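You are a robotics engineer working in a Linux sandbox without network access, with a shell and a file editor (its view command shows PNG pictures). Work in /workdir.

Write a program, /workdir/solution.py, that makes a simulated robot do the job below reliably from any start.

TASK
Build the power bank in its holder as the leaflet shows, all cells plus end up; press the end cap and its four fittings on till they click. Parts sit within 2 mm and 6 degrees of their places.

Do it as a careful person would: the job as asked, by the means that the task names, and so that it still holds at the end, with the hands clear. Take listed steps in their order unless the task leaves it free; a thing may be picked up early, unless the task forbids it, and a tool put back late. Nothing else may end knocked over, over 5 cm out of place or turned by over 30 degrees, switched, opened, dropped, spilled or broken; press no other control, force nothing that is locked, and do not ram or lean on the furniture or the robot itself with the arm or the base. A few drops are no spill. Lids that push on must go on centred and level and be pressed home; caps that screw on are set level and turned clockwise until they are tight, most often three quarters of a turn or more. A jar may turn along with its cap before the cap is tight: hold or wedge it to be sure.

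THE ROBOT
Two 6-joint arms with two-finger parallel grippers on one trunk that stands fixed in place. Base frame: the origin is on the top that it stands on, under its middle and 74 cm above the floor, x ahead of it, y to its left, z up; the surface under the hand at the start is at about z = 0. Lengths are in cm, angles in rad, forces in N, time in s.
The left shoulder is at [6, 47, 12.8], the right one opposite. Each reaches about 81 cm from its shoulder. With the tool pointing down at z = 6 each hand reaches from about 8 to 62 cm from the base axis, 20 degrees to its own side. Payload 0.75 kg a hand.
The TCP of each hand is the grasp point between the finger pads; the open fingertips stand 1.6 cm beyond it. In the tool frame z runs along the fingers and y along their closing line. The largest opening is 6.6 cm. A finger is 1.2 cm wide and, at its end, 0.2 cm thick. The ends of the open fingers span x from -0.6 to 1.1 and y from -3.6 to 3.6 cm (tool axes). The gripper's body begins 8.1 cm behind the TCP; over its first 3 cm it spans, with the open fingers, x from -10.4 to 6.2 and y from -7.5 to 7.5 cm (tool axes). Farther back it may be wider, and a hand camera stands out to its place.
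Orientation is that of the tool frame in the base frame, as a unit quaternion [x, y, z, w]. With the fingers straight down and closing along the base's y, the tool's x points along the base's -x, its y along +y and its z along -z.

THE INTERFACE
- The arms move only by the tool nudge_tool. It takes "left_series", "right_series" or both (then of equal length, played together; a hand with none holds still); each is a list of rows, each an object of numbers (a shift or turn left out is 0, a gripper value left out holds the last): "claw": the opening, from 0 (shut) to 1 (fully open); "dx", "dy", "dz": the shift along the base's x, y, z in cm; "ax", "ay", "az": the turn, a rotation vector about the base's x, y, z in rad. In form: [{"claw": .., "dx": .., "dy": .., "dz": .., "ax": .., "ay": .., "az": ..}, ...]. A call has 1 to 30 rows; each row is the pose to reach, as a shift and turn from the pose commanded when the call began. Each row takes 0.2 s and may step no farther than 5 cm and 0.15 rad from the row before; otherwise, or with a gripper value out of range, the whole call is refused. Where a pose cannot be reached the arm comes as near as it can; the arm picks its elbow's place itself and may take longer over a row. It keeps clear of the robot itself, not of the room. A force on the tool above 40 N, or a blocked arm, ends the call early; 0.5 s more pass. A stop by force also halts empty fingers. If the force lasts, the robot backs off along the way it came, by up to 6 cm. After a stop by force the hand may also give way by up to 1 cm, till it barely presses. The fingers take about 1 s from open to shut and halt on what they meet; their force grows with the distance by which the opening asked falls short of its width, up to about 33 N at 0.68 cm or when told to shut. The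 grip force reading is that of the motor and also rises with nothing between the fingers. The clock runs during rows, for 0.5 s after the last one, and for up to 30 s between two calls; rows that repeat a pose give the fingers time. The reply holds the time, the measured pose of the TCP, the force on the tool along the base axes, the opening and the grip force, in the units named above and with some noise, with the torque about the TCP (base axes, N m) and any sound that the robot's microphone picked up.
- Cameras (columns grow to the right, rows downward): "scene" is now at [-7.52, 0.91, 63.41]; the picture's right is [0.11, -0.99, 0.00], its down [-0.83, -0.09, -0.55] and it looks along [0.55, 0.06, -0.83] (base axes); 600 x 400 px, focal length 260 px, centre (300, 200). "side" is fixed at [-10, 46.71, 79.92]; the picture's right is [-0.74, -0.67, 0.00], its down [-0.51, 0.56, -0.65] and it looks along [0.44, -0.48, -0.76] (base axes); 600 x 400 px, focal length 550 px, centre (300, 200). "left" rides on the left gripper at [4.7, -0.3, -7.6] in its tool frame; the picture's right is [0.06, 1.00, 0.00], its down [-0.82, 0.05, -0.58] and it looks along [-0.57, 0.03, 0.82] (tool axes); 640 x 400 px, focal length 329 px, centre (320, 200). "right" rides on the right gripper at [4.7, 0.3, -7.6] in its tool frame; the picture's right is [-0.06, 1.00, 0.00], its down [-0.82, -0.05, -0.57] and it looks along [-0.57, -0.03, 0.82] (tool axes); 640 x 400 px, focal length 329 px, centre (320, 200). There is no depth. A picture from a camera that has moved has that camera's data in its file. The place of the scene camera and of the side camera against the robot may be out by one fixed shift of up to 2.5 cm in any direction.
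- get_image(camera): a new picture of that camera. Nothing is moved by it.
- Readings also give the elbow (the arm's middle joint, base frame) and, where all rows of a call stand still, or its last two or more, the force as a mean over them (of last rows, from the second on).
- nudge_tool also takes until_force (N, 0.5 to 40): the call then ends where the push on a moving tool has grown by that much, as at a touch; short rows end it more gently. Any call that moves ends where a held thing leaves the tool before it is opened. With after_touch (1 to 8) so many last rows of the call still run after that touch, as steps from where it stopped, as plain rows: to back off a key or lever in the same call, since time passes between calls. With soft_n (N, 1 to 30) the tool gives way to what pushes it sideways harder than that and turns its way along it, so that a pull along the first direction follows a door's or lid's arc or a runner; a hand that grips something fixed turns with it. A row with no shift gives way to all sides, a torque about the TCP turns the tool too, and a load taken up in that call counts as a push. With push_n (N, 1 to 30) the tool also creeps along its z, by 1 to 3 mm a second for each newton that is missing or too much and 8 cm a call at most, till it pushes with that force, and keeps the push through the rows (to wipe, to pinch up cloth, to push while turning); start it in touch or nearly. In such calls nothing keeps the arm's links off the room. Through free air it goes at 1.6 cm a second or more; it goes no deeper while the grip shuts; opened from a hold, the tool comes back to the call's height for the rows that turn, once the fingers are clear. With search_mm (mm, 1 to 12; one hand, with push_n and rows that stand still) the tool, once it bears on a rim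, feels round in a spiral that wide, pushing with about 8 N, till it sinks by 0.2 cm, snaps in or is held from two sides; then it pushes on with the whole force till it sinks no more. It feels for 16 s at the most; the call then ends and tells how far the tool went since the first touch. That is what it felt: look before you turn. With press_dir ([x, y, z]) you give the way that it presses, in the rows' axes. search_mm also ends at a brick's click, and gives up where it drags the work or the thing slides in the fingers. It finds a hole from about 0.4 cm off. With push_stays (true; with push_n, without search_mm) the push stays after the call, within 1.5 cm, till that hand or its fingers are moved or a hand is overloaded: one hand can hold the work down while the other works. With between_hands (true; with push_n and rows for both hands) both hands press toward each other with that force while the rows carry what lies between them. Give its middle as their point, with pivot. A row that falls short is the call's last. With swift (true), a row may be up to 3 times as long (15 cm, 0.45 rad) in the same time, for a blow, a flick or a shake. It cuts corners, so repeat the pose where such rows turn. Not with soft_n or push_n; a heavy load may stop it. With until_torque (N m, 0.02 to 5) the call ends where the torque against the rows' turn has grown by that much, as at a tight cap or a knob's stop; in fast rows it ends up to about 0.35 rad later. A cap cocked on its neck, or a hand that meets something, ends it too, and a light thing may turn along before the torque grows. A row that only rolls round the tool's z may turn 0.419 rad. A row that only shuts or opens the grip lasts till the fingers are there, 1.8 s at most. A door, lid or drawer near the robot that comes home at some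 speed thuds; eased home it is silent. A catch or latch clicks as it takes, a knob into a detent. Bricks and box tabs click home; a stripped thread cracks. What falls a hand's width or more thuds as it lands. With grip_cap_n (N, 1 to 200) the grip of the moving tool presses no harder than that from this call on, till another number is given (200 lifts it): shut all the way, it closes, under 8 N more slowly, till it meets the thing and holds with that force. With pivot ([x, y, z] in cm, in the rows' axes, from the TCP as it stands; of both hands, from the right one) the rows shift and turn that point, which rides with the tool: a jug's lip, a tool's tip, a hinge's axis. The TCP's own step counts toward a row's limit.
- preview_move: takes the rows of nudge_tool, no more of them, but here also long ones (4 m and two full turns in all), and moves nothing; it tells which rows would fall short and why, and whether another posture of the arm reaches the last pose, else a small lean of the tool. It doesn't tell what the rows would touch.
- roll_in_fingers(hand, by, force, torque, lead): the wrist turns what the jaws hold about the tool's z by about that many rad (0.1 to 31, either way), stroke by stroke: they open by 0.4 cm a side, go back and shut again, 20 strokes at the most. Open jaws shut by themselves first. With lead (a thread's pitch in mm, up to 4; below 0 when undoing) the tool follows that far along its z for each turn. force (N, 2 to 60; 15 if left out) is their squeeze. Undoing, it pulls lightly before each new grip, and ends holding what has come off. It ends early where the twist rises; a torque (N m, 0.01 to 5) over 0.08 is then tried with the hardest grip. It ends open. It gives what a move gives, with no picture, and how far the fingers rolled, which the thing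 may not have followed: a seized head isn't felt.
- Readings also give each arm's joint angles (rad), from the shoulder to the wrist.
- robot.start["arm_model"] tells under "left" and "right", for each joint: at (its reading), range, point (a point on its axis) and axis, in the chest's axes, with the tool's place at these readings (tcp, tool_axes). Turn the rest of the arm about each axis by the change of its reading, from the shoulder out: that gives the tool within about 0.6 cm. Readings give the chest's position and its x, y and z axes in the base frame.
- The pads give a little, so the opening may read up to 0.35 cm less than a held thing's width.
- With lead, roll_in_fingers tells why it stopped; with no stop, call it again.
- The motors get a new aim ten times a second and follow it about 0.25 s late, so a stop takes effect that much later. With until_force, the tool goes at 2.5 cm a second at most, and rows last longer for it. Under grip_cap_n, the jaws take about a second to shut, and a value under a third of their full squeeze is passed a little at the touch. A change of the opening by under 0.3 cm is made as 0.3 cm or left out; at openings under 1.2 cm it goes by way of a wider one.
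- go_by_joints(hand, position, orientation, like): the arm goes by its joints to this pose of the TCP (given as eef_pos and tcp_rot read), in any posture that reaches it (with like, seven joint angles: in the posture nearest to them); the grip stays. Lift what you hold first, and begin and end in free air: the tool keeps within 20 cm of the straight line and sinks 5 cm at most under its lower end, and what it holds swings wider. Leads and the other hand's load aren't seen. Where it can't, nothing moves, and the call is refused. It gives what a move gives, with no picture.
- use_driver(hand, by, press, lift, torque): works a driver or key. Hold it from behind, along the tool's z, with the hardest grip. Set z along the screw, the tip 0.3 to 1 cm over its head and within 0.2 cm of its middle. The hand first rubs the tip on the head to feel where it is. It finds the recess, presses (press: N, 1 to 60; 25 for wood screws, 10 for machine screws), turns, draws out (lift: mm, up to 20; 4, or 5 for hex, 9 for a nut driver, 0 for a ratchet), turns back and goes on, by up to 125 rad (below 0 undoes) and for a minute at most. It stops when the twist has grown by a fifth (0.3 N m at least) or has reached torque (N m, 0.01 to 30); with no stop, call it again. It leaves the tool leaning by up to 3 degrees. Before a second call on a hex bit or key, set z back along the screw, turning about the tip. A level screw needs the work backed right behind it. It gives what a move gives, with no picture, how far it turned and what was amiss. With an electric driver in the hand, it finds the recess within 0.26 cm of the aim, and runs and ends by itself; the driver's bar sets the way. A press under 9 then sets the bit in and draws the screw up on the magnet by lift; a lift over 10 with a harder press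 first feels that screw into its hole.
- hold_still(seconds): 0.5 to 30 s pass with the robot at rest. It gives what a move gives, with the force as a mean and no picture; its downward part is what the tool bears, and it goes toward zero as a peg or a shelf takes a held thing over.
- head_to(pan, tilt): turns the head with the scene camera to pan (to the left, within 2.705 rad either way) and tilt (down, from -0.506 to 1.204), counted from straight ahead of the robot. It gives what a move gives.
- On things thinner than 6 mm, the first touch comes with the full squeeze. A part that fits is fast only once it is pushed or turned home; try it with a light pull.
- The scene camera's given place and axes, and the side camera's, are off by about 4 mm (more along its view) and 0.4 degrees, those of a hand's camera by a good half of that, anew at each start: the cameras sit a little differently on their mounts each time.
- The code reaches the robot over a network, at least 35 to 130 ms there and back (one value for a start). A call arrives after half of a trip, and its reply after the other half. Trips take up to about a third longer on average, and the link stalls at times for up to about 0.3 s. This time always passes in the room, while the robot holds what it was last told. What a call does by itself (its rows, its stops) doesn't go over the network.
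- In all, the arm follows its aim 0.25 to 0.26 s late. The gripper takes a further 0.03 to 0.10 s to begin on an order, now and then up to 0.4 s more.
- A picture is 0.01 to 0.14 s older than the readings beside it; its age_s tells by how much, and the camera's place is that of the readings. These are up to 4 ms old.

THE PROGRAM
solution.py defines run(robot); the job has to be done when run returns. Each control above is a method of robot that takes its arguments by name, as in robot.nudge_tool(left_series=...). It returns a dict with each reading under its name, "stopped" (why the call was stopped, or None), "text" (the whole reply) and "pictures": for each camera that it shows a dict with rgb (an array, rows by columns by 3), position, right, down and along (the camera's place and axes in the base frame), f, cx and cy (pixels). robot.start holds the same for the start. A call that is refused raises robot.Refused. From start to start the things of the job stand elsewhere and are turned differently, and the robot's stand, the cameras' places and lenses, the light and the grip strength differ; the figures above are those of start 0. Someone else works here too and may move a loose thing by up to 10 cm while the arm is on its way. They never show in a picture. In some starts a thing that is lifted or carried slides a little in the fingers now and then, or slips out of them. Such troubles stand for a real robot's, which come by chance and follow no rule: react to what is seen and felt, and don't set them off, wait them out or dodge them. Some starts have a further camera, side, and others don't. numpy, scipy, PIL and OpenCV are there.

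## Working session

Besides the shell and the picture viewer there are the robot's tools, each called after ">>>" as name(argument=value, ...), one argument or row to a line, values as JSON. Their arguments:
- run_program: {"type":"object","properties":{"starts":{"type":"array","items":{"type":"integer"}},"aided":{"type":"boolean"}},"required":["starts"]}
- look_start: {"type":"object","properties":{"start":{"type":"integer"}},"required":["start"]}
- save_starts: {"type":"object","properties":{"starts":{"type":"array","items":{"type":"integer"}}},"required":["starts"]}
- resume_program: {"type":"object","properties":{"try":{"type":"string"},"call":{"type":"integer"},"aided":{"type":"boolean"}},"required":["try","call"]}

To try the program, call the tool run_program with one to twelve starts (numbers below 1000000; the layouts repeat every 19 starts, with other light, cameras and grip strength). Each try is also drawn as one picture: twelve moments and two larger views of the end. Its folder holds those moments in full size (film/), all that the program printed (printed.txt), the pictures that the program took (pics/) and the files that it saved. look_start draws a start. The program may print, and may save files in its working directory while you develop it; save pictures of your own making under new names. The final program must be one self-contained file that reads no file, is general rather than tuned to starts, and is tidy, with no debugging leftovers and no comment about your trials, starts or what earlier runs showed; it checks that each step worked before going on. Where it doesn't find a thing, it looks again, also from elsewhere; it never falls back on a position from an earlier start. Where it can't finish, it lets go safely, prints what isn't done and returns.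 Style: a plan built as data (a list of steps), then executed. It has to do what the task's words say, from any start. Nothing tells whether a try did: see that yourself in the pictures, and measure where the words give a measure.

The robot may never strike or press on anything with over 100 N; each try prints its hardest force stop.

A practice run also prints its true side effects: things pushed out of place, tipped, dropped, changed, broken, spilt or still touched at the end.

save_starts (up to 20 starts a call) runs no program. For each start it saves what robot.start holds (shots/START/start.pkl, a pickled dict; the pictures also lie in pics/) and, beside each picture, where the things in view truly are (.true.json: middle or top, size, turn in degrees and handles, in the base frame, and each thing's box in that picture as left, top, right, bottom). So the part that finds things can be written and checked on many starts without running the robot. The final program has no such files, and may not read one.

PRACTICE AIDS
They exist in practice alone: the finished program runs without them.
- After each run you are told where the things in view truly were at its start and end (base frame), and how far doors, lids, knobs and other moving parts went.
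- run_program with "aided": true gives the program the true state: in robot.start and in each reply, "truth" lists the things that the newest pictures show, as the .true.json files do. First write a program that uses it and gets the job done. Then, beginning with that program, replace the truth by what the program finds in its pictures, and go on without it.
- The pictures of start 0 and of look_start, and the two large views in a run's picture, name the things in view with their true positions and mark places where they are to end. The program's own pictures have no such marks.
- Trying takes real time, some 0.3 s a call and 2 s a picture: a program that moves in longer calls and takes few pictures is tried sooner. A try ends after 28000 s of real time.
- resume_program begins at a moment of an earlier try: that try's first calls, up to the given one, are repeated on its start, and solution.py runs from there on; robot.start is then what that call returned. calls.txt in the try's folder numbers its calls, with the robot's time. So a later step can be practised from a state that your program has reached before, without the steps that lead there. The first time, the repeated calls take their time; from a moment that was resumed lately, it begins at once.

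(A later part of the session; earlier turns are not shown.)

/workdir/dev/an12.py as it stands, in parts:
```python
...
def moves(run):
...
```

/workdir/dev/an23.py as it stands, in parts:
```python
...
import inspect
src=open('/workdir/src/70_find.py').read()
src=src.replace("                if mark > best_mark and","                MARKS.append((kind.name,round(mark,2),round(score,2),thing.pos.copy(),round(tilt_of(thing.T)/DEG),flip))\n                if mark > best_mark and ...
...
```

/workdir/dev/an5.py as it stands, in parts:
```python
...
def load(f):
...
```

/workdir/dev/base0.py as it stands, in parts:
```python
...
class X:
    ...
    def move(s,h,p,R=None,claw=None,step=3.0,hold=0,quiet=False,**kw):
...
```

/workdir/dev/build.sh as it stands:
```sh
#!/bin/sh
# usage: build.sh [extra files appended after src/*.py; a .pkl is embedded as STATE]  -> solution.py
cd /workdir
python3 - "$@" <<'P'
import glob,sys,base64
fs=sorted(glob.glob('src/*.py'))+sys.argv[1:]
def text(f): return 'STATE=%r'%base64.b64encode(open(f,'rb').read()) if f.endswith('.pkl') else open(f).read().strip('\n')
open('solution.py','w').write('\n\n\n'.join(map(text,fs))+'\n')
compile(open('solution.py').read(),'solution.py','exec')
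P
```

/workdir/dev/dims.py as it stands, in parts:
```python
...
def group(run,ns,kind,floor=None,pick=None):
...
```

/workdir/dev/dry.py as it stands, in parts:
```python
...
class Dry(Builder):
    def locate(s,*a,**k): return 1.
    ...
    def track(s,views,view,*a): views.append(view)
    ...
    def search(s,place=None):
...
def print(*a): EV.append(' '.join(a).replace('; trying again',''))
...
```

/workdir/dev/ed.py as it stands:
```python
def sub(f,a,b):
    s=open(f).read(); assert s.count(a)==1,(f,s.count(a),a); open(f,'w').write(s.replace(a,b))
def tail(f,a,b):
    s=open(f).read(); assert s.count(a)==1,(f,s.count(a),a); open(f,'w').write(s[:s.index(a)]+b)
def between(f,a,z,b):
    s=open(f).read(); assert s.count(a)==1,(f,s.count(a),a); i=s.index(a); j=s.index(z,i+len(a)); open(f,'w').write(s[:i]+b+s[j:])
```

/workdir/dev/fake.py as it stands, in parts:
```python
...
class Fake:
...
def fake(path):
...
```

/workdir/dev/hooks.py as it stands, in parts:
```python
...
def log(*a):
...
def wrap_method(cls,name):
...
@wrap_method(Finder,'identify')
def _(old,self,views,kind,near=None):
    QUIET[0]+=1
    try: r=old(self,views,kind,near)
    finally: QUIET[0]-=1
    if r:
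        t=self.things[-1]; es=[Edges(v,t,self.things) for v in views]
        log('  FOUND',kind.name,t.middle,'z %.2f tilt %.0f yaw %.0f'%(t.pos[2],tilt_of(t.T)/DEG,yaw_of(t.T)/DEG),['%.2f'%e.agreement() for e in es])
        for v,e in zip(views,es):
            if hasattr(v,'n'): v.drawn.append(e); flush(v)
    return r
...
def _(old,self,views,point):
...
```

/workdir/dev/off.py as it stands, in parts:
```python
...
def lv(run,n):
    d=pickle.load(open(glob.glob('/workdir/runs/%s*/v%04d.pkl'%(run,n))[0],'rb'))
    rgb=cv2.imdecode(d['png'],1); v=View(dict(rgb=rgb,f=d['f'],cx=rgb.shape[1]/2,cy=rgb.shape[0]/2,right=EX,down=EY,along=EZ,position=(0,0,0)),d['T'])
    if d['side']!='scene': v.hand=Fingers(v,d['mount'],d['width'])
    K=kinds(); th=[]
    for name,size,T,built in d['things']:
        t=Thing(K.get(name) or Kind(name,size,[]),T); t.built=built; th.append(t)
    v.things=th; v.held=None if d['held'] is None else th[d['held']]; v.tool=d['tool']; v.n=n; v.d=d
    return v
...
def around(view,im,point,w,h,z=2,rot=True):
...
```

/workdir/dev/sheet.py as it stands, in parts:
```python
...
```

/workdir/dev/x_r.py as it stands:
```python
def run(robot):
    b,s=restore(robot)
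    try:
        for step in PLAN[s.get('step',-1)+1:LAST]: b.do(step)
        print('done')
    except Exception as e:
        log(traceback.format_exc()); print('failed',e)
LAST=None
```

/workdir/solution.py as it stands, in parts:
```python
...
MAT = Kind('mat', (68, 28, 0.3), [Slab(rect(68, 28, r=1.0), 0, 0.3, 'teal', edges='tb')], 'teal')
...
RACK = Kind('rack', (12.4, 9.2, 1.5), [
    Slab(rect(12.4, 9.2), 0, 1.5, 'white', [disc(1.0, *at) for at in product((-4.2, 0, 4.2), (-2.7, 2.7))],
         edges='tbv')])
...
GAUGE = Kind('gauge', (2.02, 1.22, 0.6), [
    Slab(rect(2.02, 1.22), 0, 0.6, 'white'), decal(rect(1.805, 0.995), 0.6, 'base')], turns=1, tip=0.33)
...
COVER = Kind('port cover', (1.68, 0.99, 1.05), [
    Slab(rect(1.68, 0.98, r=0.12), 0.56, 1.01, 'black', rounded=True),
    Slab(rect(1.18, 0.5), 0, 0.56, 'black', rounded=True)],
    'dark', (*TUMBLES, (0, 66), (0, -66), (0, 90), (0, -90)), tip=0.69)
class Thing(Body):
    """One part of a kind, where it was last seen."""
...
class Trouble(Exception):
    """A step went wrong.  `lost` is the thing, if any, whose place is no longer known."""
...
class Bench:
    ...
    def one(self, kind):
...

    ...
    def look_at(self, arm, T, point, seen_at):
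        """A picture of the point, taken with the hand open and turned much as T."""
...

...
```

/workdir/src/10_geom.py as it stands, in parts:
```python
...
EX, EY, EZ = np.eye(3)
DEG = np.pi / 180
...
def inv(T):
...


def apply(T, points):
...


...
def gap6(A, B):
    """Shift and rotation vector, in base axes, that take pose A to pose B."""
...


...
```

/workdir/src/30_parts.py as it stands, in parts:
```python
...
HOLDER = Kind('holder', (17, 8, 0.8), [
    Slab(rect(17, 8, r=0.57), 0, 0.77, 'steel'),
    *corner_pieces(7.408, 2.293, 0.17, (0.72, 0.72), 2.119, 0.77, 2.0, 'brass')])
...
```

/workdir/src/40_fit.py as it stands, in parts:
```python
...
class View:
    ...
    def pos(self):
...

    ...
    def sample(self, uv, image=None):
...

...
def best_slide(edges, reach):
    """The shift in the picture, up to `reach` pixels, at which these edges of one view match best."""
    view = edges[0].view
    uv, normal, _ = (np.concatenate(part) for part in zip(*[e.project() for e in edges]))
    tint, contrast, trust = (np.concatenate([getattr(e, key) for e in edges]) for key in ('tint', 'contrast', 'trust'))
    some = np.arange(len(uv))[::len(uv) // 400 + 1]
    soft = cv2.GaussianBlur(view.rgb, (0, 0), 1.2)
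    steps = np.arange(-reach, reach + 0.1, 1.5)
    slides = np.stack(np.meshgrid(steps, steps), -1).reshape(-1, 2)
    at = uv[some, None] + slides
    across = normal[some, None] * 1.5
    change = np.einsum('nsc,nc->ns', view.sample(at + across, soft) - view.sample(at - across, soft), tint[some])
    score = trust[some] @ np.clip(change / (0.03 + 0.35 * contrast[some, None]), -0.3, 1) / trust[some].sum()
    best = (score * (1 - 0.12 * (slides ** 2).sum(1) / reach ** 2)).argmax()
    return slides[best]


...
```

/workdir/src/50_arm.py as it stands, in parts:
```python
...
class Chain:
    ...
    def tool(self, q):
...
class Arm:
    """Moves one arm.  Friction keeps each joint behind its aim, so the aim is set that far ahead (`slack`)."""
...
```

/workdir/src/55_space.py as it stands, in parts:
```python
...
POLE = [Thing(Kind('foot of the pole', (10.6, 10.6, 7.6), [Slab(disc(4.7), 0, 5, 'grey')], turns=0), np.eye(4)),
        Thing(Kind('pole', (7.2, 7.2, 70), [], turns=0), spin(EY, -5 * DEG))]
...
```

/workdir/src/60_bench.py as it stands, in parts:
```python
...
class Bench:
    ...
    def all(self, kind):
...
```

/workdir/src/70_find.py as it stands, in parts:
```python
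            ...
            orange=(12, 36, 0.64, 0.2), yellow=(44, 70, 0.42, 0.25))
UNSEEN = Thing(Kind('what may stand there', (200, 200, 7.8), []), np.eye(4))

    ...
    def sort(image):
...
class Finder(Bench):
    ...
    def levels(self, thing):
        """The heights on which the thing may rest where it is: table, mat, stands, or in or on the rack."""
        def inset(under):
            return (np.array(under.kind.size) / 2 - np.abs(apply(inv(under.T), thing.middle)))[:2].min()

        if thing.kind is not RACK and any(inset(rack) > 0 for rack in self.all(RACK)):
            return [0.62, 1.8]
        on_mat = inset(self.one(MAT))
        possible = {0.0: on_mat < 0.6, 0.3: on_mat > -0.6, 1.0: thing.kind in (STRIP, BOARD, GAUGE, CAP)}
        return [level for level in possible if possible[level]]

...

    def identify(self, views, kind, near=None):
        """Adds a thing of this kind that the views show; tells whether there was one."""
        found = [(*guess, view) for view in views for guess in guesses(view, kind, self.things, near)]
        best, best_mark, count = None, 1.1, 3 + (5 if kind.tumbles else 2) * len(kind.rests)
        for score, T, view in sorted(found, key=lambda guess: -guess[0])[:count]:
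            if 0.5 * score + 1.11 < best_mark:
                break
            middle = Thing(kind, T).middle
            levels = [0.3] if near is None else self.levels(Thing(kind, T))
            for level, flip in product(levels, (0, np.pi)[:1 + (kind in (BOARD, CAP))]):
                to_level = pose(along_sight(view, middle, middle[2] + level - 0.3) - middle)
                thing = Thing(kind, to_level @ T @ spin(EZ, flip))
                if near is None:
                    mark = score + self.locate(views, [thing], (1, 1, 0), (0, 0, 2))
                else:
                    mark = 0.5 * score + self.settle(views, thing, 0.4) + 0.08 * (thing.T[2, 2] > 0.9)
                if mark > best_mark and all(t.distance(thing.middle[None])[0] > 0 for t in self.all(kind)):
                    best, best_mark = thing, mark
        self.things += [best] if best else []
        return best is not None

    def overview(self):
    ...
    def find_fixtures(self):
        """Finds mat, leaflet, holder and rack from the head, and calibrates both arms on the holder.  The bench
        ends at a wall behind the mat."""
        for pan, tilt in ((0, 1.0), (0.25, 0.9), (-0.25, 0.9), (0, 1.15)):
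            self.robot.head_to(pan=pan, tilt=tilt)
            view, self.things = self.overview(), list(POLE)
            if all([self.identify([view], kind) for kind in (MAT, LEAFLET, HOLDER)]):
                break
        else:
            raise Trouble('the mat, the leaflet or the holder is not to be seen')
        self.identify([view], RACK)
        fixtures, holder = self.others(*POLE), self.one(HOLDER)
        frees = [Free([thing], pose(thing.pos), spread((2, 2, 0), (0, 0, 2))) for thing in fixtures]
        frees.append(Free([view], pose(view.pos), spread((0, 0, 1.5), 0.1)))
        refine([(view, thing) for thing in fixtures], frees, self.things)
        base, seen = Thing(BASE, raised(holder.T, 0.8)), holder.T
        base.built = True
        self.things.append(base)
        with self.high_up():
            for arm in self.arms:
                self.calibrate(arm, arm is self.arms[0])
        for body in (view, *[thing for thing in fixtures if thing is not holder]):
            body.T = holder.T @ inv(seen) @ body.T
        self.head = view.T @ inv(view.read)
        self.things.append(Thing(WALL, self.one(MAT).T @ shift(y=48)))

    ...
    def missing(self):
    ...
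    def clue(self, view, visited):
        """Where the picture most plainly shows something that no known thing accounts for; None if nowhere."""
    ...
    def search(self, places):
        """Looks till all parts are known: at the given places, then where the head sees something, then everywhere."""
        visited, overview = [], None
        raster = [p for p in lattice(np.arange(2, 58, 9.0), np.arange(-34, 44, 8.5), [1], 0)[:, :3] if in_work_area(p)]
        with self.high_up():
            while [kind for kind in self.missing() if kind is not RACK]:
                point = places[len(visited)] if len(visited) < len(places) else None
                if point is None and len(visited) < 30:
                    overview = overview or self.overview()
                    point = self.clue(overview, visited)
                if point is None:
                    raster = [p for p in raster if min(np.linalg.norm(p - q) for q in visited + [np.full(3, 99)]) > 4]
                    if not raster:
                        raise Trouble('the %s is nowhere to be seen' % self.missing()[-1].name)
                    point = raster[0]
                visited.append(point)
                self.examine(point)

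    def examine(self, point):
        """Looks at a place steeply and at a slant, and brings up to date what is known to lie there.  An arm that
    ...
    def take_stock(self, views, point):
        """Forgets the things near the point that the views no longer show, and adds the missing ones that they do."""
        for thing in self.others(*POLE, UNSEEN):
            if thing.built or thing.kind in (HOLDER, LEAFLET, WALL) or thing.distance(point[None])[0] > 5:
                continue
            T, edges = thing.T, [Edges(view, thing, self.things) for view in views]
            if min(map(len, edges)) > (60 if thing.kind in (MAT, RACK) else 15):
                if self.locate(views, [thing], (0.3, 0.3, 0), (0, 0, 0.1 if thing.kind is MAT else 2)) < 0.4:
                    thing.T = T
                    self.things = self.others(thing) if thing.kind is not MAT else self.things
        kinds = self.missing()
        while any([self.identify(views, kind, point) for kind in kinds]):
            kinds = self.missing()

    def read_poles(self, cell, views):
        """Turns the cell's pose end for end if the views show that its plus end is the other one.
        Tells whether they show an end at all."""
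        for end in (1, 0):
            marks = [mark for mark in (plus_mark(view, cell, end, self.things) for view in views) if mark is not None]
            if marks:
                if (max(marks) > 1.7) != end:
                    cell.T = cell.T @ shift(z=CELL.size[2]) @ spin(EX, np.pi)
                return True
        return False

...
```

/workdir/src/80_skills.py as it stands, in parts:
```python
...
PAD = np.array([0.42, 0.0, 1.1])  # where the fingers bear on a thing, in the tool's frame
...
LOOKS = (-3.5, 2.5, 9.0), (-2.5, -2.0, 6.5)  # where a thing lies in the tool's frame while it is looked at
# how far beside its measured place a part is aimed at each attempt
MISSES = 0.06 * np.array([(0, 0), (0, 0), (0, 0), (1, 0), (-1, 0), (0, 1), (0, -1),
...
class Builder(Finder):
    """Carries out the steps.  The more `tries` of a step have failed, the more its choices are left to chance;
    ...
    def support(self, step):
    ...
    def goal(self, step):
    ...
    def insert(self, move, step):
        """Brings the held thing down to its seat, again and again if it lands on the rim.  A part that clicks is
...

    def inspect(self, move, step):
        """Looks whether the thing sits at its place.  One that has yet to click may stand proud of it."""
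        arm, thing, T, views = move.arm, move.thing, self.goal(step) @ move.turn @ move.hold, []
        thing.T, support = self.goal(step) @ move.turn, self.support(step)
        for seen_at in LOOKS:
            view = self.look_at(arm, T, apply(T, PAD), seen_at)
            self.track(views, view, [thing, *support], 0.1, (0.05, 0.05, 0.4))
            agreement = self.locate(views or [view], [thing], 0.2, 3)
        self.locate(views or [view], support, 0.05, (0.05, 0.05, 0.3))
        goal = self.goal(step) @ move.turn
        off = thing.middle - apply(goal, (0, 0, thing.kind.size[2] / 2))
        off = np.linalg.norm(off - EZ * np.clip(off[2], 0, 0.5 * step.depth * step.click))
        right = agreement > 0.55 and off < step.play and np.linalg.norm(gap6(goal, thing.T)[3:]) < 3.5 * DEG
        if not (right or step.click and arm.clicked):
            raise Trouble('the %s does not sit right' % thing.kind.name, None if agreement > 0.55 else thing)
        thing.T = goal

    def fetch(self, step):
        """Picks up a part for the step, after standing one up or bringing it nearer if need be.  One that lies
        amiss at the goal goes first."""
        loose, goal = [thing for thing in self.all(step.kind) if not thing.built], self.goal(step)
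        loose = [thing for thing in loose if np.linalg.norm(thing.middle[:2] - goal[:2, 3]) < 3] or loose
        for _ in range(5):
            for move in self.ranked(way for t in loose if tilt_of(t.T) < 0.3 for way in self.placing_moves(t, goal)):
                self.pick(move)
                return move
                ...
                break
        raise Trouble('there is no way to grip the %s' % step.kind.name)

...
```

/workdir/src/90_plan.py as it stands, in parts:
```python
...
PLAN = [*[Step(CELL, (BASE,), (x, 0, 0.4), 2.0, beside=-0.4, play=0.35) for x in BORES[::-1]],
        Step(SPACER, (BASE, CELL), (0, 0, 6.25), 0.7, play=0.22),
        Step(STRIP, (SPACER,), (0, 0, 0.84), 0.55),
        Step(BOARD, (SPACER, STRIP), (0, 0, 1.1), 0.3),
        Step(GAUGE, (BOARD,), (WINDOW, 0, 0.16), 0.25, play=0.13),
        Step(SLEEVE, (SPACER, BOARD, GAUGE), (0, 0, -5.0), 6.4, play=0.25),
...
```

```bash
cd /workdir && cat dev/fake.py; cat > dev/an41.py <<'E'
exec(open('/workdir/dev/fake.py').read())
import time,re,faulthandler
faulthandler.enable(); faulthandler.dump_traceback_later(100,exit=True)
run='031_start125'
b=fake('/workdir/runs/%s/cal.pkl'%run); b=b[0] if isinstance(b,tuple) else b
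f=open('/workdir/runs/%s/moves.pkl'%run,'rb')
while True:
    try: m=pickle.load(f)
    except EOFError: break
    a=b.arms[m[1]=='right']; a.q=m[4]; a.width=6.6
v=lv(run,129); b.things=POLE+[t for t in v.things[2:] if t.kind.name!='what may stand there']+[UNSEEN]
visited=[np.array(list(map(float,re.search(r'\[(.*?)\]',l).group(1).split()))) for l in open('/workdir/runs/%s/log.txt'%run) if l.startswith('EXAMINE')]
ov=lv(run,45)
def follow(self,path,width=None,rest=0):
    print('  move',self.side,len(path)); self.q=path[-1]; return True
Arm.follow=follow; Arm.view=lambda s: 1; Builder.take_stock=lambda s,v,p: print('  stock')
_r=route
def route(*a):
    t0=time.time(); r=_r(*a); print('  route',a[0].side,a[0].chain.tool(a[1])[:3,3],r and len(r),'%.1f s'%(time.time()-t0)); return r
for k in range(3):
    p=b.clue(ov,visited); print(p); visited.append(p); b.examine(p)
E
python3 dev/an41.py
```

```text
"""offline Builder from a saved state"""
exec(open('/workdir/dev/off.py').read())
class Fake:
    def __init__(s): s.start=pickle.load(open('/workdir/shots/0/start.pkl','rb'))
def fake(path):
    s=pickle.load(open(glob.glob('/workdir/runs/'+path)[0],'rb')); r=Fake()
    b=Builder(r,Counter(x.kind for x in PLAN)); r.start.update(s['model']); K=kinds()
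    for a in b.arms: a.chain=Chain(r.start['arm_model'][a.side],shift(z=12.8))
    for name,size,T,built in [x for x in s['things'] if x[0] in K]:
        t=Thing(K[name],T); t.built=built; b.things.append(t)
    for a,(e,m,sl,f,h,g) in zip(b.arms,s['arms']):
        a.chain.errors,a.mount=e,m; a.q=a.chain.posture(b.home(a))
    return bTraceback (most recent call last):
  File "/workdir/dev/an41.py", line 5, in <module>
    b=fake('/workdir/runs/%s/cal.pkl'%run); b=b[0] if isinstance(b,tuple) else b
  File "<string>", line 6, in fake
IndexError: list index out of range
```

```bash
cd /workdir && sed -i "s#fake('/workdir/runs/%s/cal.pkl'%run)#fake('%s/cal.pkl'%run)#" dev/an41.py && python3 dev/an41.py
```

```text
[21.74 31.26  1.  ]
  route left [18.4  36.73 16.04] 9 0.0 s
  move left 9
  route left [20.46 30.42 13.16] 5 0.0 s
  move left 5
  stock
[47.42 31.19  1.  ]
  route left [36.74 36.87 12.  ] 8 0.0 s
  move left 8
  route left [45.01 30.5  13.  ] 5 0.0 s
  move left 5
  stock
[ 49.94 -13.18   1.  ]
  route left [24.  42.3 24. ] 11 0.0 s
  move left 11
  route right [ 39.52 -19.31  12.  ] 13 0.0 s
  move right 13
  route right [ 49.27 -15.59  13.  ] 6 0.0 s
  move right 6
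  stock
```

```bash
cd /workdir && cat > dev/an42.py <<'E'
exec(open('/workdir/dev/off.py').read())
ims=[]
for n in (63,65):
    v=lv('031_start125',n); im=cv2.imread('/workdir/runs/031_start125/o%04d.jpg'%n); ims.append(cv2.resize(around(v,im,np.array([22.56,-26.36,.6]),150,150),(400,400)))
for n in (585,587):
    v=lv('031_start126',n); im=cv2.imread('/workdir/runs/031_start126/o%04d.jpg'%n); ims.append(around(v,im,np.array([30.48,-1.3,8.6]),900,400))
cv2.imwrite('/workdir/v/a.png',np.vstack([np.hstack([ims[0],ims[2]]),np.hstack([ims[1],ims[3]])]))
E
python3 dev/an42.py
```

```text
(no output)
```

View /workdir/v/a.png

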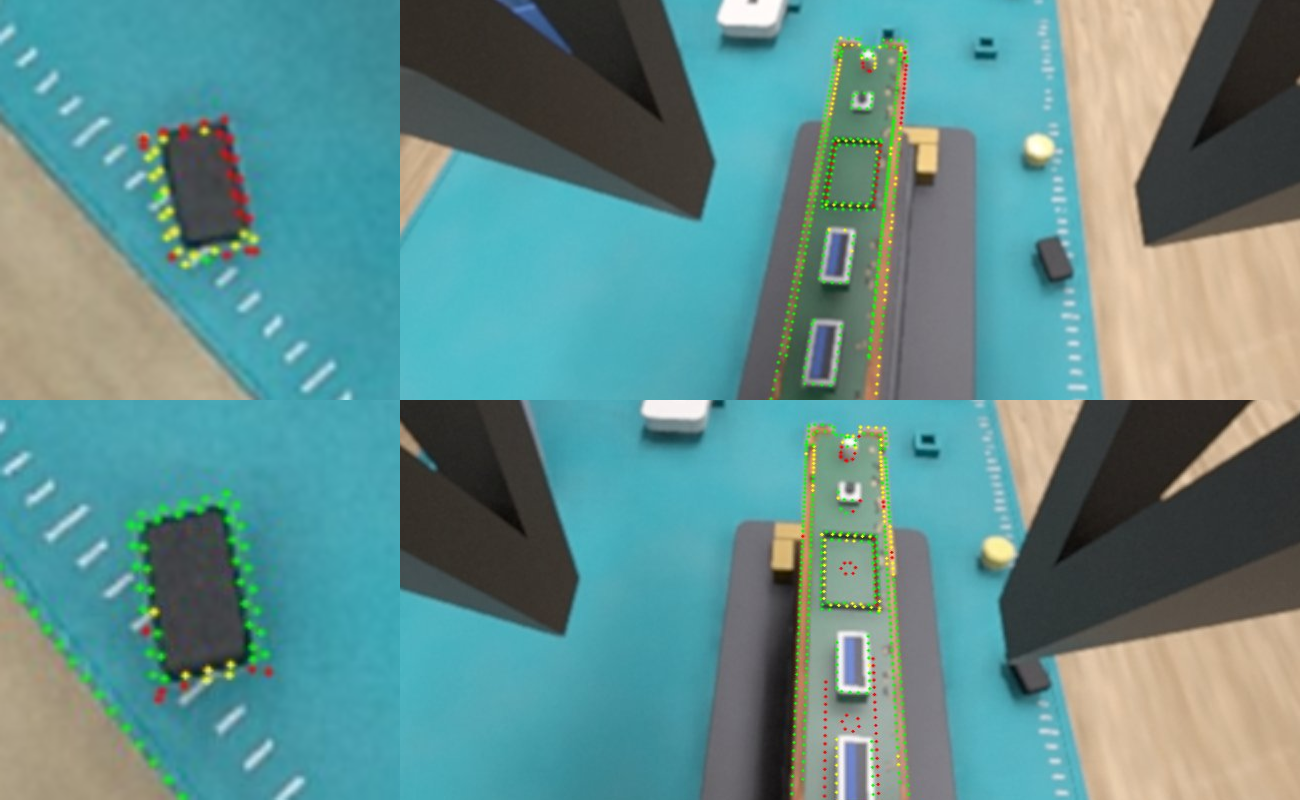

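```bash
cd /workdir && cat > dev/an43.py <<'E'
"""replay inspections: old and new way"""
exec(open('/workdir/dev/fake.py').read())
import re
def cases(run):
    last=[]; step=None
    for l in open(run+'/log.txt'):
        if l.startswith('STEP'): step=PLAN[int(l.split()[1])]
        m=re.match(r'  locate (\d+)',l)
        if m and int(m.group(1)) not in last: last=last[-1:]+[int(m.group(1))]
        if l.startswith('RESULT') and len(last)==2: yield step,list(last),l.strip()
def setup(name,step,ns):
    views=[lv(name+'/',n) for n in ns]; b=Builder(Fake(),Counter(x.kind for x in PLAN)); b.things=views[0].things
    for t in b.things: t.built=t.built and t.kind is not HOLDER
    g=b.goal(step); thing=min([t for t in b.all(step.kind) if not t.built],key=lambda t:np.linalg.norm(t.pos-g[:3,3]))
    return b,views,thing,inv(g)@thing.T
def lv(run,n,_lv=lv): return _lv(run.rstrip('/')+'*'*0,n)
def measure(name,step,ns,new):
    b,vs,thing,turn_=setup(name,step,ns); views=[]; support=b.support(step)
    for view in vs:
        b.track(views,view,[thing,*support],0.1,(0.05,0.05,0.4))
        if not new or view is vs[-1]: a=b.locate(views or [view],[thing],0.2,3)
    b.locate(views or [view],support,0.05,(0.05,0.05,0.3)); goal=b.goal(step)@turn_
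    off=thing.middle-apply(goal,(0,0,thing.kind.size[2]/2))
    return a,off,np.linalg.norm(gap6(goal,thing.T)[3:])/DEG,len(views)
out=[]
runs=sorted(glob.glob('/workdir/runs/02[89]_*')+glob.glob('/workdir/runs/031_*'))[int(sys.argv[1])::2]
for run in runs:
    name=run.split('/')[-1]
    for step,ns,l in cases(run):
        try: out.append((name,step.kind.name,step.play,ns,l,measure(name,step,ns,0),measure(name,step,ns,1)))
        except Exception as e: print(name,ns,repr(e))
pickle.dump(out,open('/tmp/insp%s.pkl'%sys.argv[1],'wb'))
E
sed -i "s#glob.glob('/workdir/runs/%s\*/v%04d.pkl'%(run,n))\[0\]#sorted(glob.glob('/workdir/runs/%s*/v%04d.pkl'%(run,n)),key=len)[0]#" dev/off.py
export OMP_NUM_THREADS=1; time (python3 dev/an43.py 0 & python3 dev/an43.py 1; wait)
cat > dev/an44.py <<'E'
import pickle,numpy as np
np.set_printoptions(precision=2,suppress=True,linewidth=200)
o=pickle.load(open('/tmp/insp0.pkl','rb'))+pickle.load(open('/tmp/insp1.pkl','rb'))
for k in dict.fromkeys(x[1] for x in o):
    xs=[x for x in o if x[1]==k]
    for j,n in ((5,'old'),(6,'new')):
        off=np.array([x[j][1] for x in xs]); d=np.linalg.norm(off,axis=1)
        print('%-14s %s n %3d play %.2f'%(k,n,len(xs),xs[0][2]),'agree min',np.sort([x[j][0] for x in xs])[:3],'off max',np.sort(d)[-4:],'z',np.percentile(off[:,2],[0,50,100]),'xy',np.sort(np.hypot(*off[:,:2].T))[-2:],'deg',np.sort([x[j][2] for x in xs])[-2:])
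for x in o:
    if 'False' in x[4]: print(x)
E
python3 dev/an44.py
```

```text
cell           old n 210 play 0.35 agree min [0.76 0.84 0.84] off max [0.19 0.19 0.21 0.26] z [-0.07  0.02  0.2 ] xy [0.17 0.17] deg [1.64 2.01]
cell           new n 210 play 0.35 agree min [0.76 0.84 0.85] off max [0.18 0.18 0.2  0.21] z [-0.06  0.02  0.15] xy [0.17 0.17] deg [1.61 1.86]
spacer         old n  35 play 0.22 agree min [0.93 0.94 0.95] off max [0.05 0.06 0.07 0.07] z [-0.06 -0.03 -0.01] xy [0.05 0.05] deg [0.78 0.79]
spacer         new n  35 play 0.22 agree min [0.93 0.94 0.94] off max [0.04 0.04 0.05 0.05] z [-0.03 -0.01  0.01] xy [0.05 0.05] deg [0.61 0.74]
contact strip  old n  35 play 0.18 agree min [0.8  0.8  0.81] off max [0.09 0.11 0.12 0.12] z [-0.07  0.03  0.12] xy [0.05 0.05] deg [2.46 2.86]
contact strip  new n  35 play 0.18 agree min [0.8  0.82 0.83] off max [0.08 0.1  0.11 0.12] z [-0.06  0.04  0.11] xy [0.04 0.05] deg [2.37 2.66]
board          old n  35 play 0.18 agree min [0.86 0.89 0.9 ] off max [0.13 0.15 0.16 0.2 ] z [-0.17 -0.04  0.05] xy [0.09 0.11] deg [1.13 1.85]
board          new n  35 play 0.18 agree min [0.87 0.89 0.9 ] off max [0.09 0.09 0.12 0.14] z [-0.11 -0.03  0.05] xy [0.07 0.08] deg [1.78 1.99]
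gauge          old n  34 play 0.13 agree min [0.92 0.94 0.95] off max [0.07 0.08 0.1  0.1 ] z [-0.04  0.03  0.09] xy [0.07 0.07] deg [1.13 1.14]
gauge          new n  34 play 0.13 agree min [0.95 0.95 0.96] off max [0.07 0.09 0.1  0.11] z [-0.04  0.04  0.1 ] xy [0.06 0.07] deg [0.98 1.05]
sleeve         old n  34 play 0.25 agree min [0.93 0.94 0.95] off max [0.13 0.13 0.14 0.16] z [-0.06  0.03  0.1 ] xy [0.13 0.15] deg [0.69 0.75]
sleeve         new n  34 play 0.25 agree min [0.93 0.94 0.95] off max [0.13 0.13 0.15 0.16] z [-0.06  0.03  0.1 ] xy [0.13 0.15] deg [0.67 0.75]
end cap        old n  34 play 0.18 agree min [0.95 0.95 0.96] off max [0.04 0.04 0.05 0.07] z [-0.    0.02  0.04] xy [0.03 0.06] deg [0.86 0.89]
end cap        new n  34 play 0.18 agree min [0.95 0.95 0.96] off max [0.03 0.03 0.03 0.06] z [-0.    0.    0.02] xy [0.03 0.06] deg [0.85 0.89]
red button     old n  35 play 0.18 agree min [1. 1. 1.] off max [0.08 0.08 0.08 0.09] z [-0.08 -0.    0.07] xy [0.04 0.04] deg [0.86 0.86]
red button     new n  35 play 0.18 agree min [1. 1. 1.] off max [0.07 0.08 0.08 0.09] z [-0.07  0.01  0.07] xy [0.04 0.04] deg [0.63 0.67]
yellow lens    old n  34 play 0.18 agree min [0.83 0.83 0.86] off max [0.14 0.15 0.19 0.2 ] z [-0.08  0.04  0.18] xy [0.08 0.1 ] deg [1.05 1.17]
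yellow lens    new n  34 play 0.18 agree min [0.83 0.83 0.83] off max [0.12 0.13 0.14 0.17] z [-0.08  0.04  0.15] xy [0.06 0.07] deg [0.93 1.1 ]
port cover     old n  70 play 0.18 agree min [0.46 0.96 0.96] off max [0.16 0.18 0.18 0.2 ] z [-0.15  0.    0.2 ] xy [0.1 0.1] deg [3.07 3.07]
port cover     new n  70 play 0.18 agree min [0.46 0.94 0.95] off max [0.14 0.16 0.18 0.2 ] z [-0.13  0.    0.19] xy [0.09 0.1 ] deg [2.38 2.45]
('031_start126', 'board', 0.18, [585, 587], 'RESULT board False [ 1.1 -0.1 -1.7] mm [ 0.5 -0.7 -0.1] deg', (0.9122659575420399, array([-0.01, -0.1 , -0.17]), np.float64(0.8399382719674396), 2), (0.922174527062884, array([-0.01, -0.08, -0.11]), np.float64(0.8758726481875726), 2))
('029_start103', 'port cover', 0.18, [928, 930], 'RESULT port cover False [-0.3 -0.4  2. ] mm [-0.2  0.9 -0. ] deg', (1.0, array([-0.03,  0.02,  0.2 ]), np.float64(0.9549229939583188), 2), (1.0, array([-0.03,  0.02,  0.19]), np.float64(0.797230450927216), 2))
real	6m8.612s
user	11m37.373s
sys	0m2.402s
```

```bash
cd /workdir && grep -v "stops so far" runs/031_start119/log.txt | cut -c1-170 | grep -B22 -A14 "does not rise"
```

```text
   creep 442   z 1.65 err [-0.1 -0.2  0.5] mm [-1.8  0.1 -0.2] deg F [-0.5, -1.7, 5.2]
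   creep 443   z 1.50 err [ 0.  -0.8  1.2] mm [-1.9 -0.  -0.4] deg F [0.7, -1.1, 9.5]
  SINK 443 from [-0.2  0.1  5.9] mm [-0.3 -0.1  0. ] deg rests -0.36 owed 0.12 now [ 0.  -0.8 -3.6] mm [-1.9 -0.  -0.4] deg
  jaws [-0.6 -0.4  0.4] mm [-0.2  0.1  0.1] deg w 3.36
  locate 448 cell agree 0.71 moved [-1.8  2.3 -0.2] mm [-0.1 -0.1 -0.2] deg at [ 2.59 17.49  0.91] tilt 90.0
  POLES [448] tilt 90 [[None], [1.02]]
 PICK 448 cell right [ 4.81 15.12  0.91] tilt 90 gap 1.4 tool z [-0.48  0.52 -0.71]
  locate 453 cell agree 0.95 moved [ 0.   1.4 -0.8] mm [0.3 0.3 0.3] deg at [ 2.6  17.63  0.83] tilt 90.4
  locate 455 cell agree 0.97 moved [ 0.5  1.1 -0.1] mm [ 0.1  0.1 -0.2] deg at [ 2.64 17.74  0.82] tilt 90.5
  locate 455 cell agree 0.97 moved [ 0.2 -0.3  0.2] mm [-0.1 -0.1  0.1] deg at [ 2.66 17.7   0.84] tilt 90.3
  locate 455 cell agree 0.96 moved [-0.6  0.9 -0.6] mm [ 0.2  0.2 -0.1] deg at [ 2.68 17.69  0.85] tilt 90.2
  locate 458 cell agree 0.97 moved [ 0.1 -0.1 -0.3] mm [ 0.2  0.2 -0. ] deg at [ 2.69 17.68  0.83] tilt 90.5
  POLES [453, 455, 458] tilt 91 [[13.13, 15.37, 16.56], [None, None, None]]
   creep 459 T z 3.55 err [-1.3  1.   1. ] mm [0.  0.2 0.1] deg F [-3.3, -13.0, 2.9]
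   creep 460   z 2.85 err [-0.1  0.3  0.3] mm [0.8 0.3 0.1] deg F [0.4, 4.5, 5.9]
   creep 461 T z 2.30 err [-0.  -1.5 -1. ] mm [-0.1 -0.1 -0. ] deg F [-0.8, -10.9, 3.0]
   creep 462   z 1.85 err [ 0.  -1.   0.8] mm [-0.2 -0.3  0.2] deg F [-2.8, -16.9, 3.4]
  jaws [0.  0.1 0.3] mm [-0. -0. -0.] deg w 1.68
  grip 466 True agree 1.00 moved [-0.3 -0.1 -0.3] mm [ 0.2 -0.1  0.2] deg w 1.68
  tips in part [5.31 4.56]
 SETDOWN 466 cell [ 2. 18.  0.]
  grip 469 True agree 0.84 moved [0.1 0.  0.1] mm [-0.  0.  0.] deg w 1.68
PRINT 469 the right hand does not rise; trying again
 SETDOWN 470 cell [ 2. 18.  0.]
  grip 472 True agree 1.00 moved [ 0. -0.  0.] mm [ 0.1 -0.   0.1] deg w 1.68
   creep 473 T z 7.36 err [-1.   1.   6.7] mm [ 0.8 -0.   0.1] deg F [1.7, 7.2, 3.7]
   creep 474 T z 6.76 err [ 0.9 -0.9  1. ] mm [ 0.   0.1 -0. ] deg F [-0.4, -5.3, 2.5]
   creep 475   z 6.26 err [-0.4  1.2  2.1] mm [ 0.3  0.1 -0.3] deg F [2.0, 4.6, 4.3]
   creep 476   z 6.27 err [-0.9  0.3  0.3] mm [0.3 0.1 0.2] deg F [0.5, 5.3, 4.1]
   creep 477   z 6.10 err [-1.1  0.2 -0.1] mm [0.3 0.2 0.1] deg F [0.5, 3.6, 3.3]
   creep 478   z 5.89 err [ 0.  -0.8 -1.3] mm [0.1 0.2 0. ] deg F [0.3, -3.8, 3.4]
   creep 479   z 5.56 err [ 0.4 -1.4  0.6] mm [-0.4  0.1 -0.3] deg F [-1.4, -20.6, 0.9]
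   creep 480   z 5.42 err [0.6 0.1 1.8] mm [-0.2  0.2 -0.4] deg F [-1.0, -21.7, 2.4]
  SINK 480 from [-0.4  1.2  8.1] mm [ 0.3  0.1 -0.3] deg rests -0.06 owed 0.24 now [ 0.6  0.1 -0.6] mm [-0.2  0.2 -0.4] deg
  jaws [ 0.1  0.  -0.3] mm [0. 0. 0.] deg w 3.48
 PICK 484 cell left [ 2.07 18.04  3.25] tilt 0 gap 1.4 tool z [-0.03 -0.17 -0.98]
  locate 489 cell agree 1.00 moved [-1.8 -3.   0.1] mm [-0.3 -0.1  0. ] deg at [ 1.89 17.74  0.01] tilt 0.3
```

```bash
cd /workdir && cat > /tmp/e2.py <<'E'
import sys; sys.path.insert(0,'/workdir/dev')
from ed import *
S='src/80_skills.py'; F='src/70_find.py'; T='src/40_fit.py'
between(S,"    def inspect(self, move, step):","    def fetch(",'''    def inspect(self, move, step):
        """Looks whether the thing sits at its place, in doubt from further sides.  One that has yet to click may
        stand proud of it."""
        thing, support, views = move.thing, self.support(step), []
        for count, seen_at in enumerate(LOOKS + SECOND_LOOKS, 1):
            thing.T = self.goal(step) @ move.turn
            T = thing.T @ move.hold
            view = self.look_at(move.arm, T, apply(T, PAD), seen_at)
            self.track(views, view, [thing, *support], 0.1, (0.05, 0.05, 0.4))
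            if count < len(LOOKS):
                continue
            agreement = self.locate(views or [view], [thing], 0.2, 3)
            self.locate(views or [view], support, 0.05, (0.05, 0.05, 0.3))
            goal = self.goal(step) @ move.turn
            off = thing.middle - apply(goal, (0, 0, thing.kind.size[2] / 2))
            off = np.linalg.norm(off - EZ * np.clip(off[2], -0.1, 0.5 * step.depth * step.click))
            right = agreement > 0.55 and off < step.play and np.linalg.norm(gap6(goal, thing.T)[3:]) < 3.5 * DEG
            if right or step.click and move.arm.clicked:
                thing.T = goal
                return
        raise Trouble('the %s does not sit right' % thing.kind.name, None if agreement > 0.55 else thing)

''')
sub(S,"# how far beside its","SECOND_LOOKS = (-7.0, -3.5, 7.0), (0.0, 3.0, 7.0)\n# how far beside its")
sub(F,'''        """The heights on which the thing may rest where it is: table, mat, stands, or in or on the rack."""''',
'''        """The heights on which the thing may rest where it is: table, mat, stands, in or on the rack, or any height
        over the holder."""''')
sub(F,'''        on_mat = inset(self.one(MAT))
''','''        if inset(self.one(HOLDER)) > 0:
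            return [max(apply(thing.T, thing.kind.corners)[:, 2].min(), self.one(HOLDER).pos[2] + HOLDER.size[2])]
        on_mat = inset(self.one(MAT))
''')
sub(F,'''    def identify(self, views, kind, near=None):
        """Adds a thing of this kind that the views show; tells whether there was one."""
''','''    def candidate(self, views, kind, near):
        """The new thing of this kind that the views show best, or None, and a mark for it."""
''')
sub(F,'''        self.things += [best] if best else []
        return best is not None
''','''        return best, best_mark

    def identify(self, views, kinds, near=None):
        """Adds the thing of one of these kinds that the views show best; tells whether there was one."""
        best = max((self.candidate(views, kind, near) for kind in kinds), key=lambda found: found[1])[0]
        self.things += [best] if best else []
        return best is not None
''')
sub(F,"self.identify([view], kind) for","self.identify([view], [kind]) for")
sub(F,"self.identify([view], RACK)","self.identify([view], [RACK])")
sub(F,'''        kinds = self.missing()
        while any([self.identify(views, kind, point) for kind in kinds]):
            kinds = self.missing()
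''','''        for rivals in [[kind] for kind in self.missing() if kind not in ALIKE] + [ALIKE]:
            while kinds := [kind for kind in self.missing() if kind in rivals]:
                if not self.identify(views, kinds, point):
                    break
''')
sub(F,"UNSEEN = Thing(","ALIKE = GAUGE, COVER\nUNSEEN = Thing(")
sub(F,'''        """Looks till all parts are known: at the given places, then where the head sees something, then everywhere."""''',
'''        """Looks till all parts are known: at the given places, then where the head sees something, then everywhere.
        If that fails, one part may have been taken for another, and the loose ones are all forgotten."""''')
sub(F,'''                        raise Trouble('the %s is nowhere to be seen' % self.missing()[-1].name)
''','''                        name = self.missing()[-1].name
                        self.things = [t for t in self.things if t.built or t.kind not in self.wanted]
                        raise Trouble('the %s is nowhere to be seen' % name)
''')
sub(T,'''    at = uv[some, None] + slides
    across = normal[some, None] * 1.5
    change = np.einsum('nsc,nc->ns', view.sample(at + across, soft) - view.sample(at - across, soft), tint[some])
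    score = trust[some] @ np.clip(change / (0.03 + 0.35 * contrast[some, None]), -0.3, 1) / trust[some].sum()
''','''    for part in np.array_split(some, len(some) // 40 + 1):
        at, across = uv[part, None] + slides, normal[part, None] * 1.5
        change = np.einsum('nsc,nc->ns', view.sample(at + across, soft) - view.sample(at - across, soft), tint[part])
        score += trust[part] @ np.clip(change / (0.03 + 0.35 * contrast[part, None]), -0.3, 1)
''')
sub(T,"    slides = np.stack(np.meshgrid(steps, steps), -1).reshape(-1, 2)\n","    slides, score = np.stack(np.meshgrid(steps, steps), -1).reshape(-1, 2), np.zeros(len(steps) ** 2)\n")
sub('dev/hooks.py',"def _(old,self,views,kind,near=None):","def _(old,self,views,kinds,near=None):")
sub('dev/hooks.py',"try: r=old(self,views,kind,near)","try: r=old(self,views,kinds,near)")
sub('dev/hooks.py',"log('  FOUND',kind.name,","log('  FOUND',t.kind.name,")
E
python3 /tmp/e2.py && dev/build.sh && awk 'length>120' solution.py; python3 --version; head -20 src/10_geom.py
```

```text
Python 3.13.15
"""Builds the power bank in its holder.

PLAN, at the end of this file, lists the steps in the leaflet's order.  The parts are found by their colour and then
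measured by fitting their shapes to the edges in the pictures.  Both arms are first calibrated on the holder.  Each
part is then picked up, measured in the fingers against its place, lowered until it rests, pressed if it has to
click, and inspected before the next step begins.
"""

from collections import Counter
from contextlib import contextmanager, suppress
from dataclasses import dataclass
from functools import cached_property, partial
from itertools import islice, product, takewhile

import cv2
import numpy as np
from scipy.linalg import block_diag
from scipy.ndimage import gaussian_filter1d
from scipy.optimize import least_squares
from scipy.spatial.transform import Rotation
```

```bash
cd /workdir && cat > /tmp/e3.py <<'E'
import sys; sys.path.insert(0,'/workdir/dev')
from ed import *
F='src/70_find.py'
between(F,"        for rivals in [[kind] for","\n    def read_poles",'''        found = True
        while found:
            groups = [[kind] for kind in self.missing() if kind not in ALIKE]
            groups.append([kind for kind in self.missing() if kind in ALIKE])
            found = any([self.identify(views, kinds, point) for kinds in groups if kinds])
''')
sub(F,"if t.built or t.kind not in self.wanted]","if t.built or t.kind is RACK or t.kind not in self.wanted]")
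E
python3 /tmp/e3.py && dev/build.sh && awk 'length>120' solution.py; cat > dev/an45.py <<'E'
"""gauge against cover on stored examinations"""
exec(open('/workdir/dev/fake.py').read())
import re
runs=sorted(glob.glob('/workdir/runs/02[89]_*')+glob.glob('/workdir/runs/031_*'))[int(sys.argv[1])::2]
for run in runs:
    name=run.split('/')[-1]; out=[]
    for l in open(run+'/log.txt'):
        if l.startswith('EXAMINE'):
            a,b_=re.findall(r'\[(.*?)\]',l); ns=eval(b_)
        m=re.match(r'  FOUND (gauge|port cover) \[(.*?)\]',l)
        if m:
            P=np.array(list(map(float,m.group(2).split()))); views=[lv(name,n) for n in ns]; b=Builder(Fake(),Counter(x.kind for x in PLAN))
            b.things=[t for t in views[-1].things if t.kind.name!='what may stand there']
            r=[b.candidate(views,k,np.r_[P[:2],1]) for k in (GAUGE,COVER)]
            out.append('%s %s'%(m.group(1)[0],'/'.join('%.2f%s'%(mk,'' if np.linalg.norm(t.middle-P)<1 else '*') if t else '-' for t,mk in r)))
    print(name,out,flush=True)
E
export OMP_NUM_THREADS=1; time (python3 dev/an45.py 0 & python3 dev/an45.py 1; wait)
```

```text
028_start79 ['g 1.48/1.14', 'p -/1.39', 'p -/1.49']
028_start76 ['p -/1.50', 'p -/1.50*', 'g 1.51/-', 'p -/1.15']
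028_start85 ['p -/1.47', 'g 1.56/-', 'p -/1.49']
028_start81 ['p -/1.47', 'p -/1.47', 'g 1.50/-', 'p -/1.47']
028_start88 ['p -/1.40', 'p -/1.44', 'g 1.58/1.10']
028_start87 ['p -/1.48', 'g 1.53/-', 'p -/1.43']
028_start89 ['g 1.53/-', 'p -/1.36', 'p -/1.50']
028_start90 ['p -/1.41', 'p -/1.42', 'g 1.54/-']
028_start91 ['g 1.54/-', 'p -/1.48', 'p -/1.50']
028_start92 ['g 1.45/-', 'p -/1.49', 'p -/1.49*']
028_start94 ['p -/1.46', 'p -/1.46', 'g 1.45/-']
028_start93 ['p -/1.46*', 'p -/1.44', 'g 1.49/1.28']
029_start100 ['p -/1.50', 'p -/1.51', 'g 1.39/-']
029_start102 ['g 1.57/-', 'p -/1.52', 'p -/1.47']
029_start101 ['g 1.52/-', 'p -/1.51', 'p -/1.44', 'p -/1.42', 'p -/1.45']
029_start105 ['g 1.54/-', 'p -/1.45', 'p -/1.45']
029_start103 ['g 1.53/-', 'p -/1.50', 'p -/1.49*']
029_start114 ['p -/1.46', 'p -/1.46*', 'g 1.56/1.10']
029_start108 ['g 1.55/-', 'p -/1.33', 'p -/1.47']
029_start95 ['g 1.58/1.11', 'p -/1.49', 'p -/1.49*']
029_start97 ['g 1.49/-', 'p -/1.46', 'p -/1.50']
031_start116 ['p -/1.52', 'g 1.48/-', 'p -/1.44']
029_start115 ['p -/1.39', 'g 1.59/-', 'p -/1.27', 'p -/1.34']
031_start118 ['g 1.50/-', 'p -/1.50', 'p -/1.53']
031_start120 ['g 1.44/-', 'p -/1.52', 'p -/1.48']
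029_start96 ['p -/1.45', 'p -/1.37', 'g 1.59/-']
031_start122 ['g 1.45/-', 'p -/1.50', 'p -/1.50*']
029_start99 ['g 1.50/-', 'p -/1.49', 'p -/1.52']
031_start124 ['p -/1.45', 'p -/1.47', 'g 1.39/-']
031_start117 ['p -/1.48', 'p -/1.40', 'g 1.48/-']
031_start126 ['p -/1.40', 'g 1.48/-', 'p -/1.41']
031_start119 ['p -/1.51', 'p -/1.51', 'g 1.50/-']
031_start121 ['p -/1.50', 'p -/1.55', 'g 1.56/-']
031_start123 ['p -/1.44', 'g 1.54/-', 'p -/1.46']
031_start125 ['g 1.13/1.48', 'p -/1.51']
031_start127 ['p -/1.33', 'p -/1.53', 'g 1.46/-']
real	2m20.389s
user	4m12.531s
sys	0m1.935s
```

```bash
cd /workdir && grep SAVED runs/031_start126/log.txt | head -9 && cat > dev/x_fail.py <<'E'
FAILED=[]
@wrap_method(Builder,'inspect')
def _(old,self,m,step):
    old(self,m,step)
    if not step.click and not any(s is step for s in FAILED):
        FAILED.append(step); raise Trouble('forced doubt about the %s'%step.kind.name)
LAST=12
E
dev/build.sh dev/hooks.py dev/x_r.py dev/x_fail.py runs/031_start126/s4.pkl && echo built
```

```text
SAVED cal.pkl call 43
SAVED f130.pkl call 130
SAVED s0.pkl call 176
SAVED s1.pkl call 223
SAVED s2.pkl call 277
SAVED s3.pkl call 323
SAVED s4.pkl call 370
SAVED s5.pkl call 446
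SAVED s6.pkl call 508
built
```

>>> resume_program(
  try="runs/031_start126",
  call=370,
)

```text
start 126: the program ran to its end; ended at 3886 s after 2237 calls; force stops 0; side effects: none; picture: runs/032_start126/film.png
truly, at the start (base frame, cm): purple cell middle [15.6, 12.4, 3.3], turned -88.0 degrees; purple cell middle [26.6, 16.0, 3.9], turned -90.0 degrees; purple cell middle [22.8, 6.0, 3.6], turned 177.0 degrees; purple cell middle [37.3, 36.4, 0.9], turned 179.0 degrees; purple cell middle [32.0, 16.0, 3.9], turned -90.0 degrees; purple cell middle [32.0, 11.8, 3.9], turned -90.0 degrees; orange cell spacer middle [39.8, 23.5, 1.0], turned -88.0 degrees; contact strip middle [45.8, 23.5, 1.1], turned -92.0 degrees; green charge board middle [39.8, 7.5, 1.4], turned -88.0 degrees; charge gauge middle [45.8, 7.5, 1.3], turned -90.0 degrees; blue aluminium sleeve middle [46.6, -15.9, 3.8], turned 116.0 degrees; white end cap middle [37.8, -21.5, 1.5], turned -90.0 degrees; rubber port cover middle [23.3, -3.9, 0.9], turned 108.0 degrees; rubber port cover middle [24.2, -20.6, 0.9], turned -74.0 degrees; red power button middle [9.7, -1.4, 0.6], turned -27.0 degrees; yellow torch lens middle [23.6, -9.0, 0.9], turned 0.0 degrees
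truly, at the end (base frame, cm): purple cell middle [30.4, 1.5, 4.7], turned -81.0 degrees; purple cell middle [30.3, -0.5, 4.7], turned -112.0 degrees; purple cell middle [30.4, -6.7, 4.7], turned -176.0 degrees; purple cell middle [30.3, 3.6, 4.7], turned -47.0 degrees; purple cell middle [30.4, -4.6, 4.7], turned -114.0 degrees; purple cell middle [30.3, -2.6, 4.7], turned -113.0 degrees; orange cell spacer middle [30.3, -1.6, 8.0], turned -90.0 degrees; contact strip middle [30.3, -1.6, 8.3], turned -90.0 degrees; green charge board middle [39.8, 7.5, 1.4], turned -88.0 degrees; charge gauge middle [45.8, 7.5, 1.3], turned -90.0 degrees; blue aluminium sleeve middle [46.6, -15.9, 3.8], turned 116.0 degrees; white end cap middle [37.8, -21.5, 1.5], turned -90.0 degrees; rubber port cover middle [23.3, -3.9, 0.9], turned 108.0 degrees; rubber port cover middle [24.2, -20.6, 0.9], turned -74.0 degrees; red power button middle [9.7, -1.4, 0.6], turned -27.0 degrees; yellow torch lens middle [23.6, -9.0, 0.9], turned 0.0 degrees
forced doubt about the cell; trying again
forced doubt about the spacer; trying again
forced doubt about the contact strip; trying again
the fingers missed the contact strip; trying again
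the contact strip is nowhere to be seen; trying again
the contact strip is nowhere to be seen; trying again
the contact strip is nowhere to be seen; trying again
the contact strip is nowhere to be seen; trying again
the contact strip is nowhere to be seen; trying again
the contact strip is nowhere to be seen; trying again
failed too many tries have failed
```

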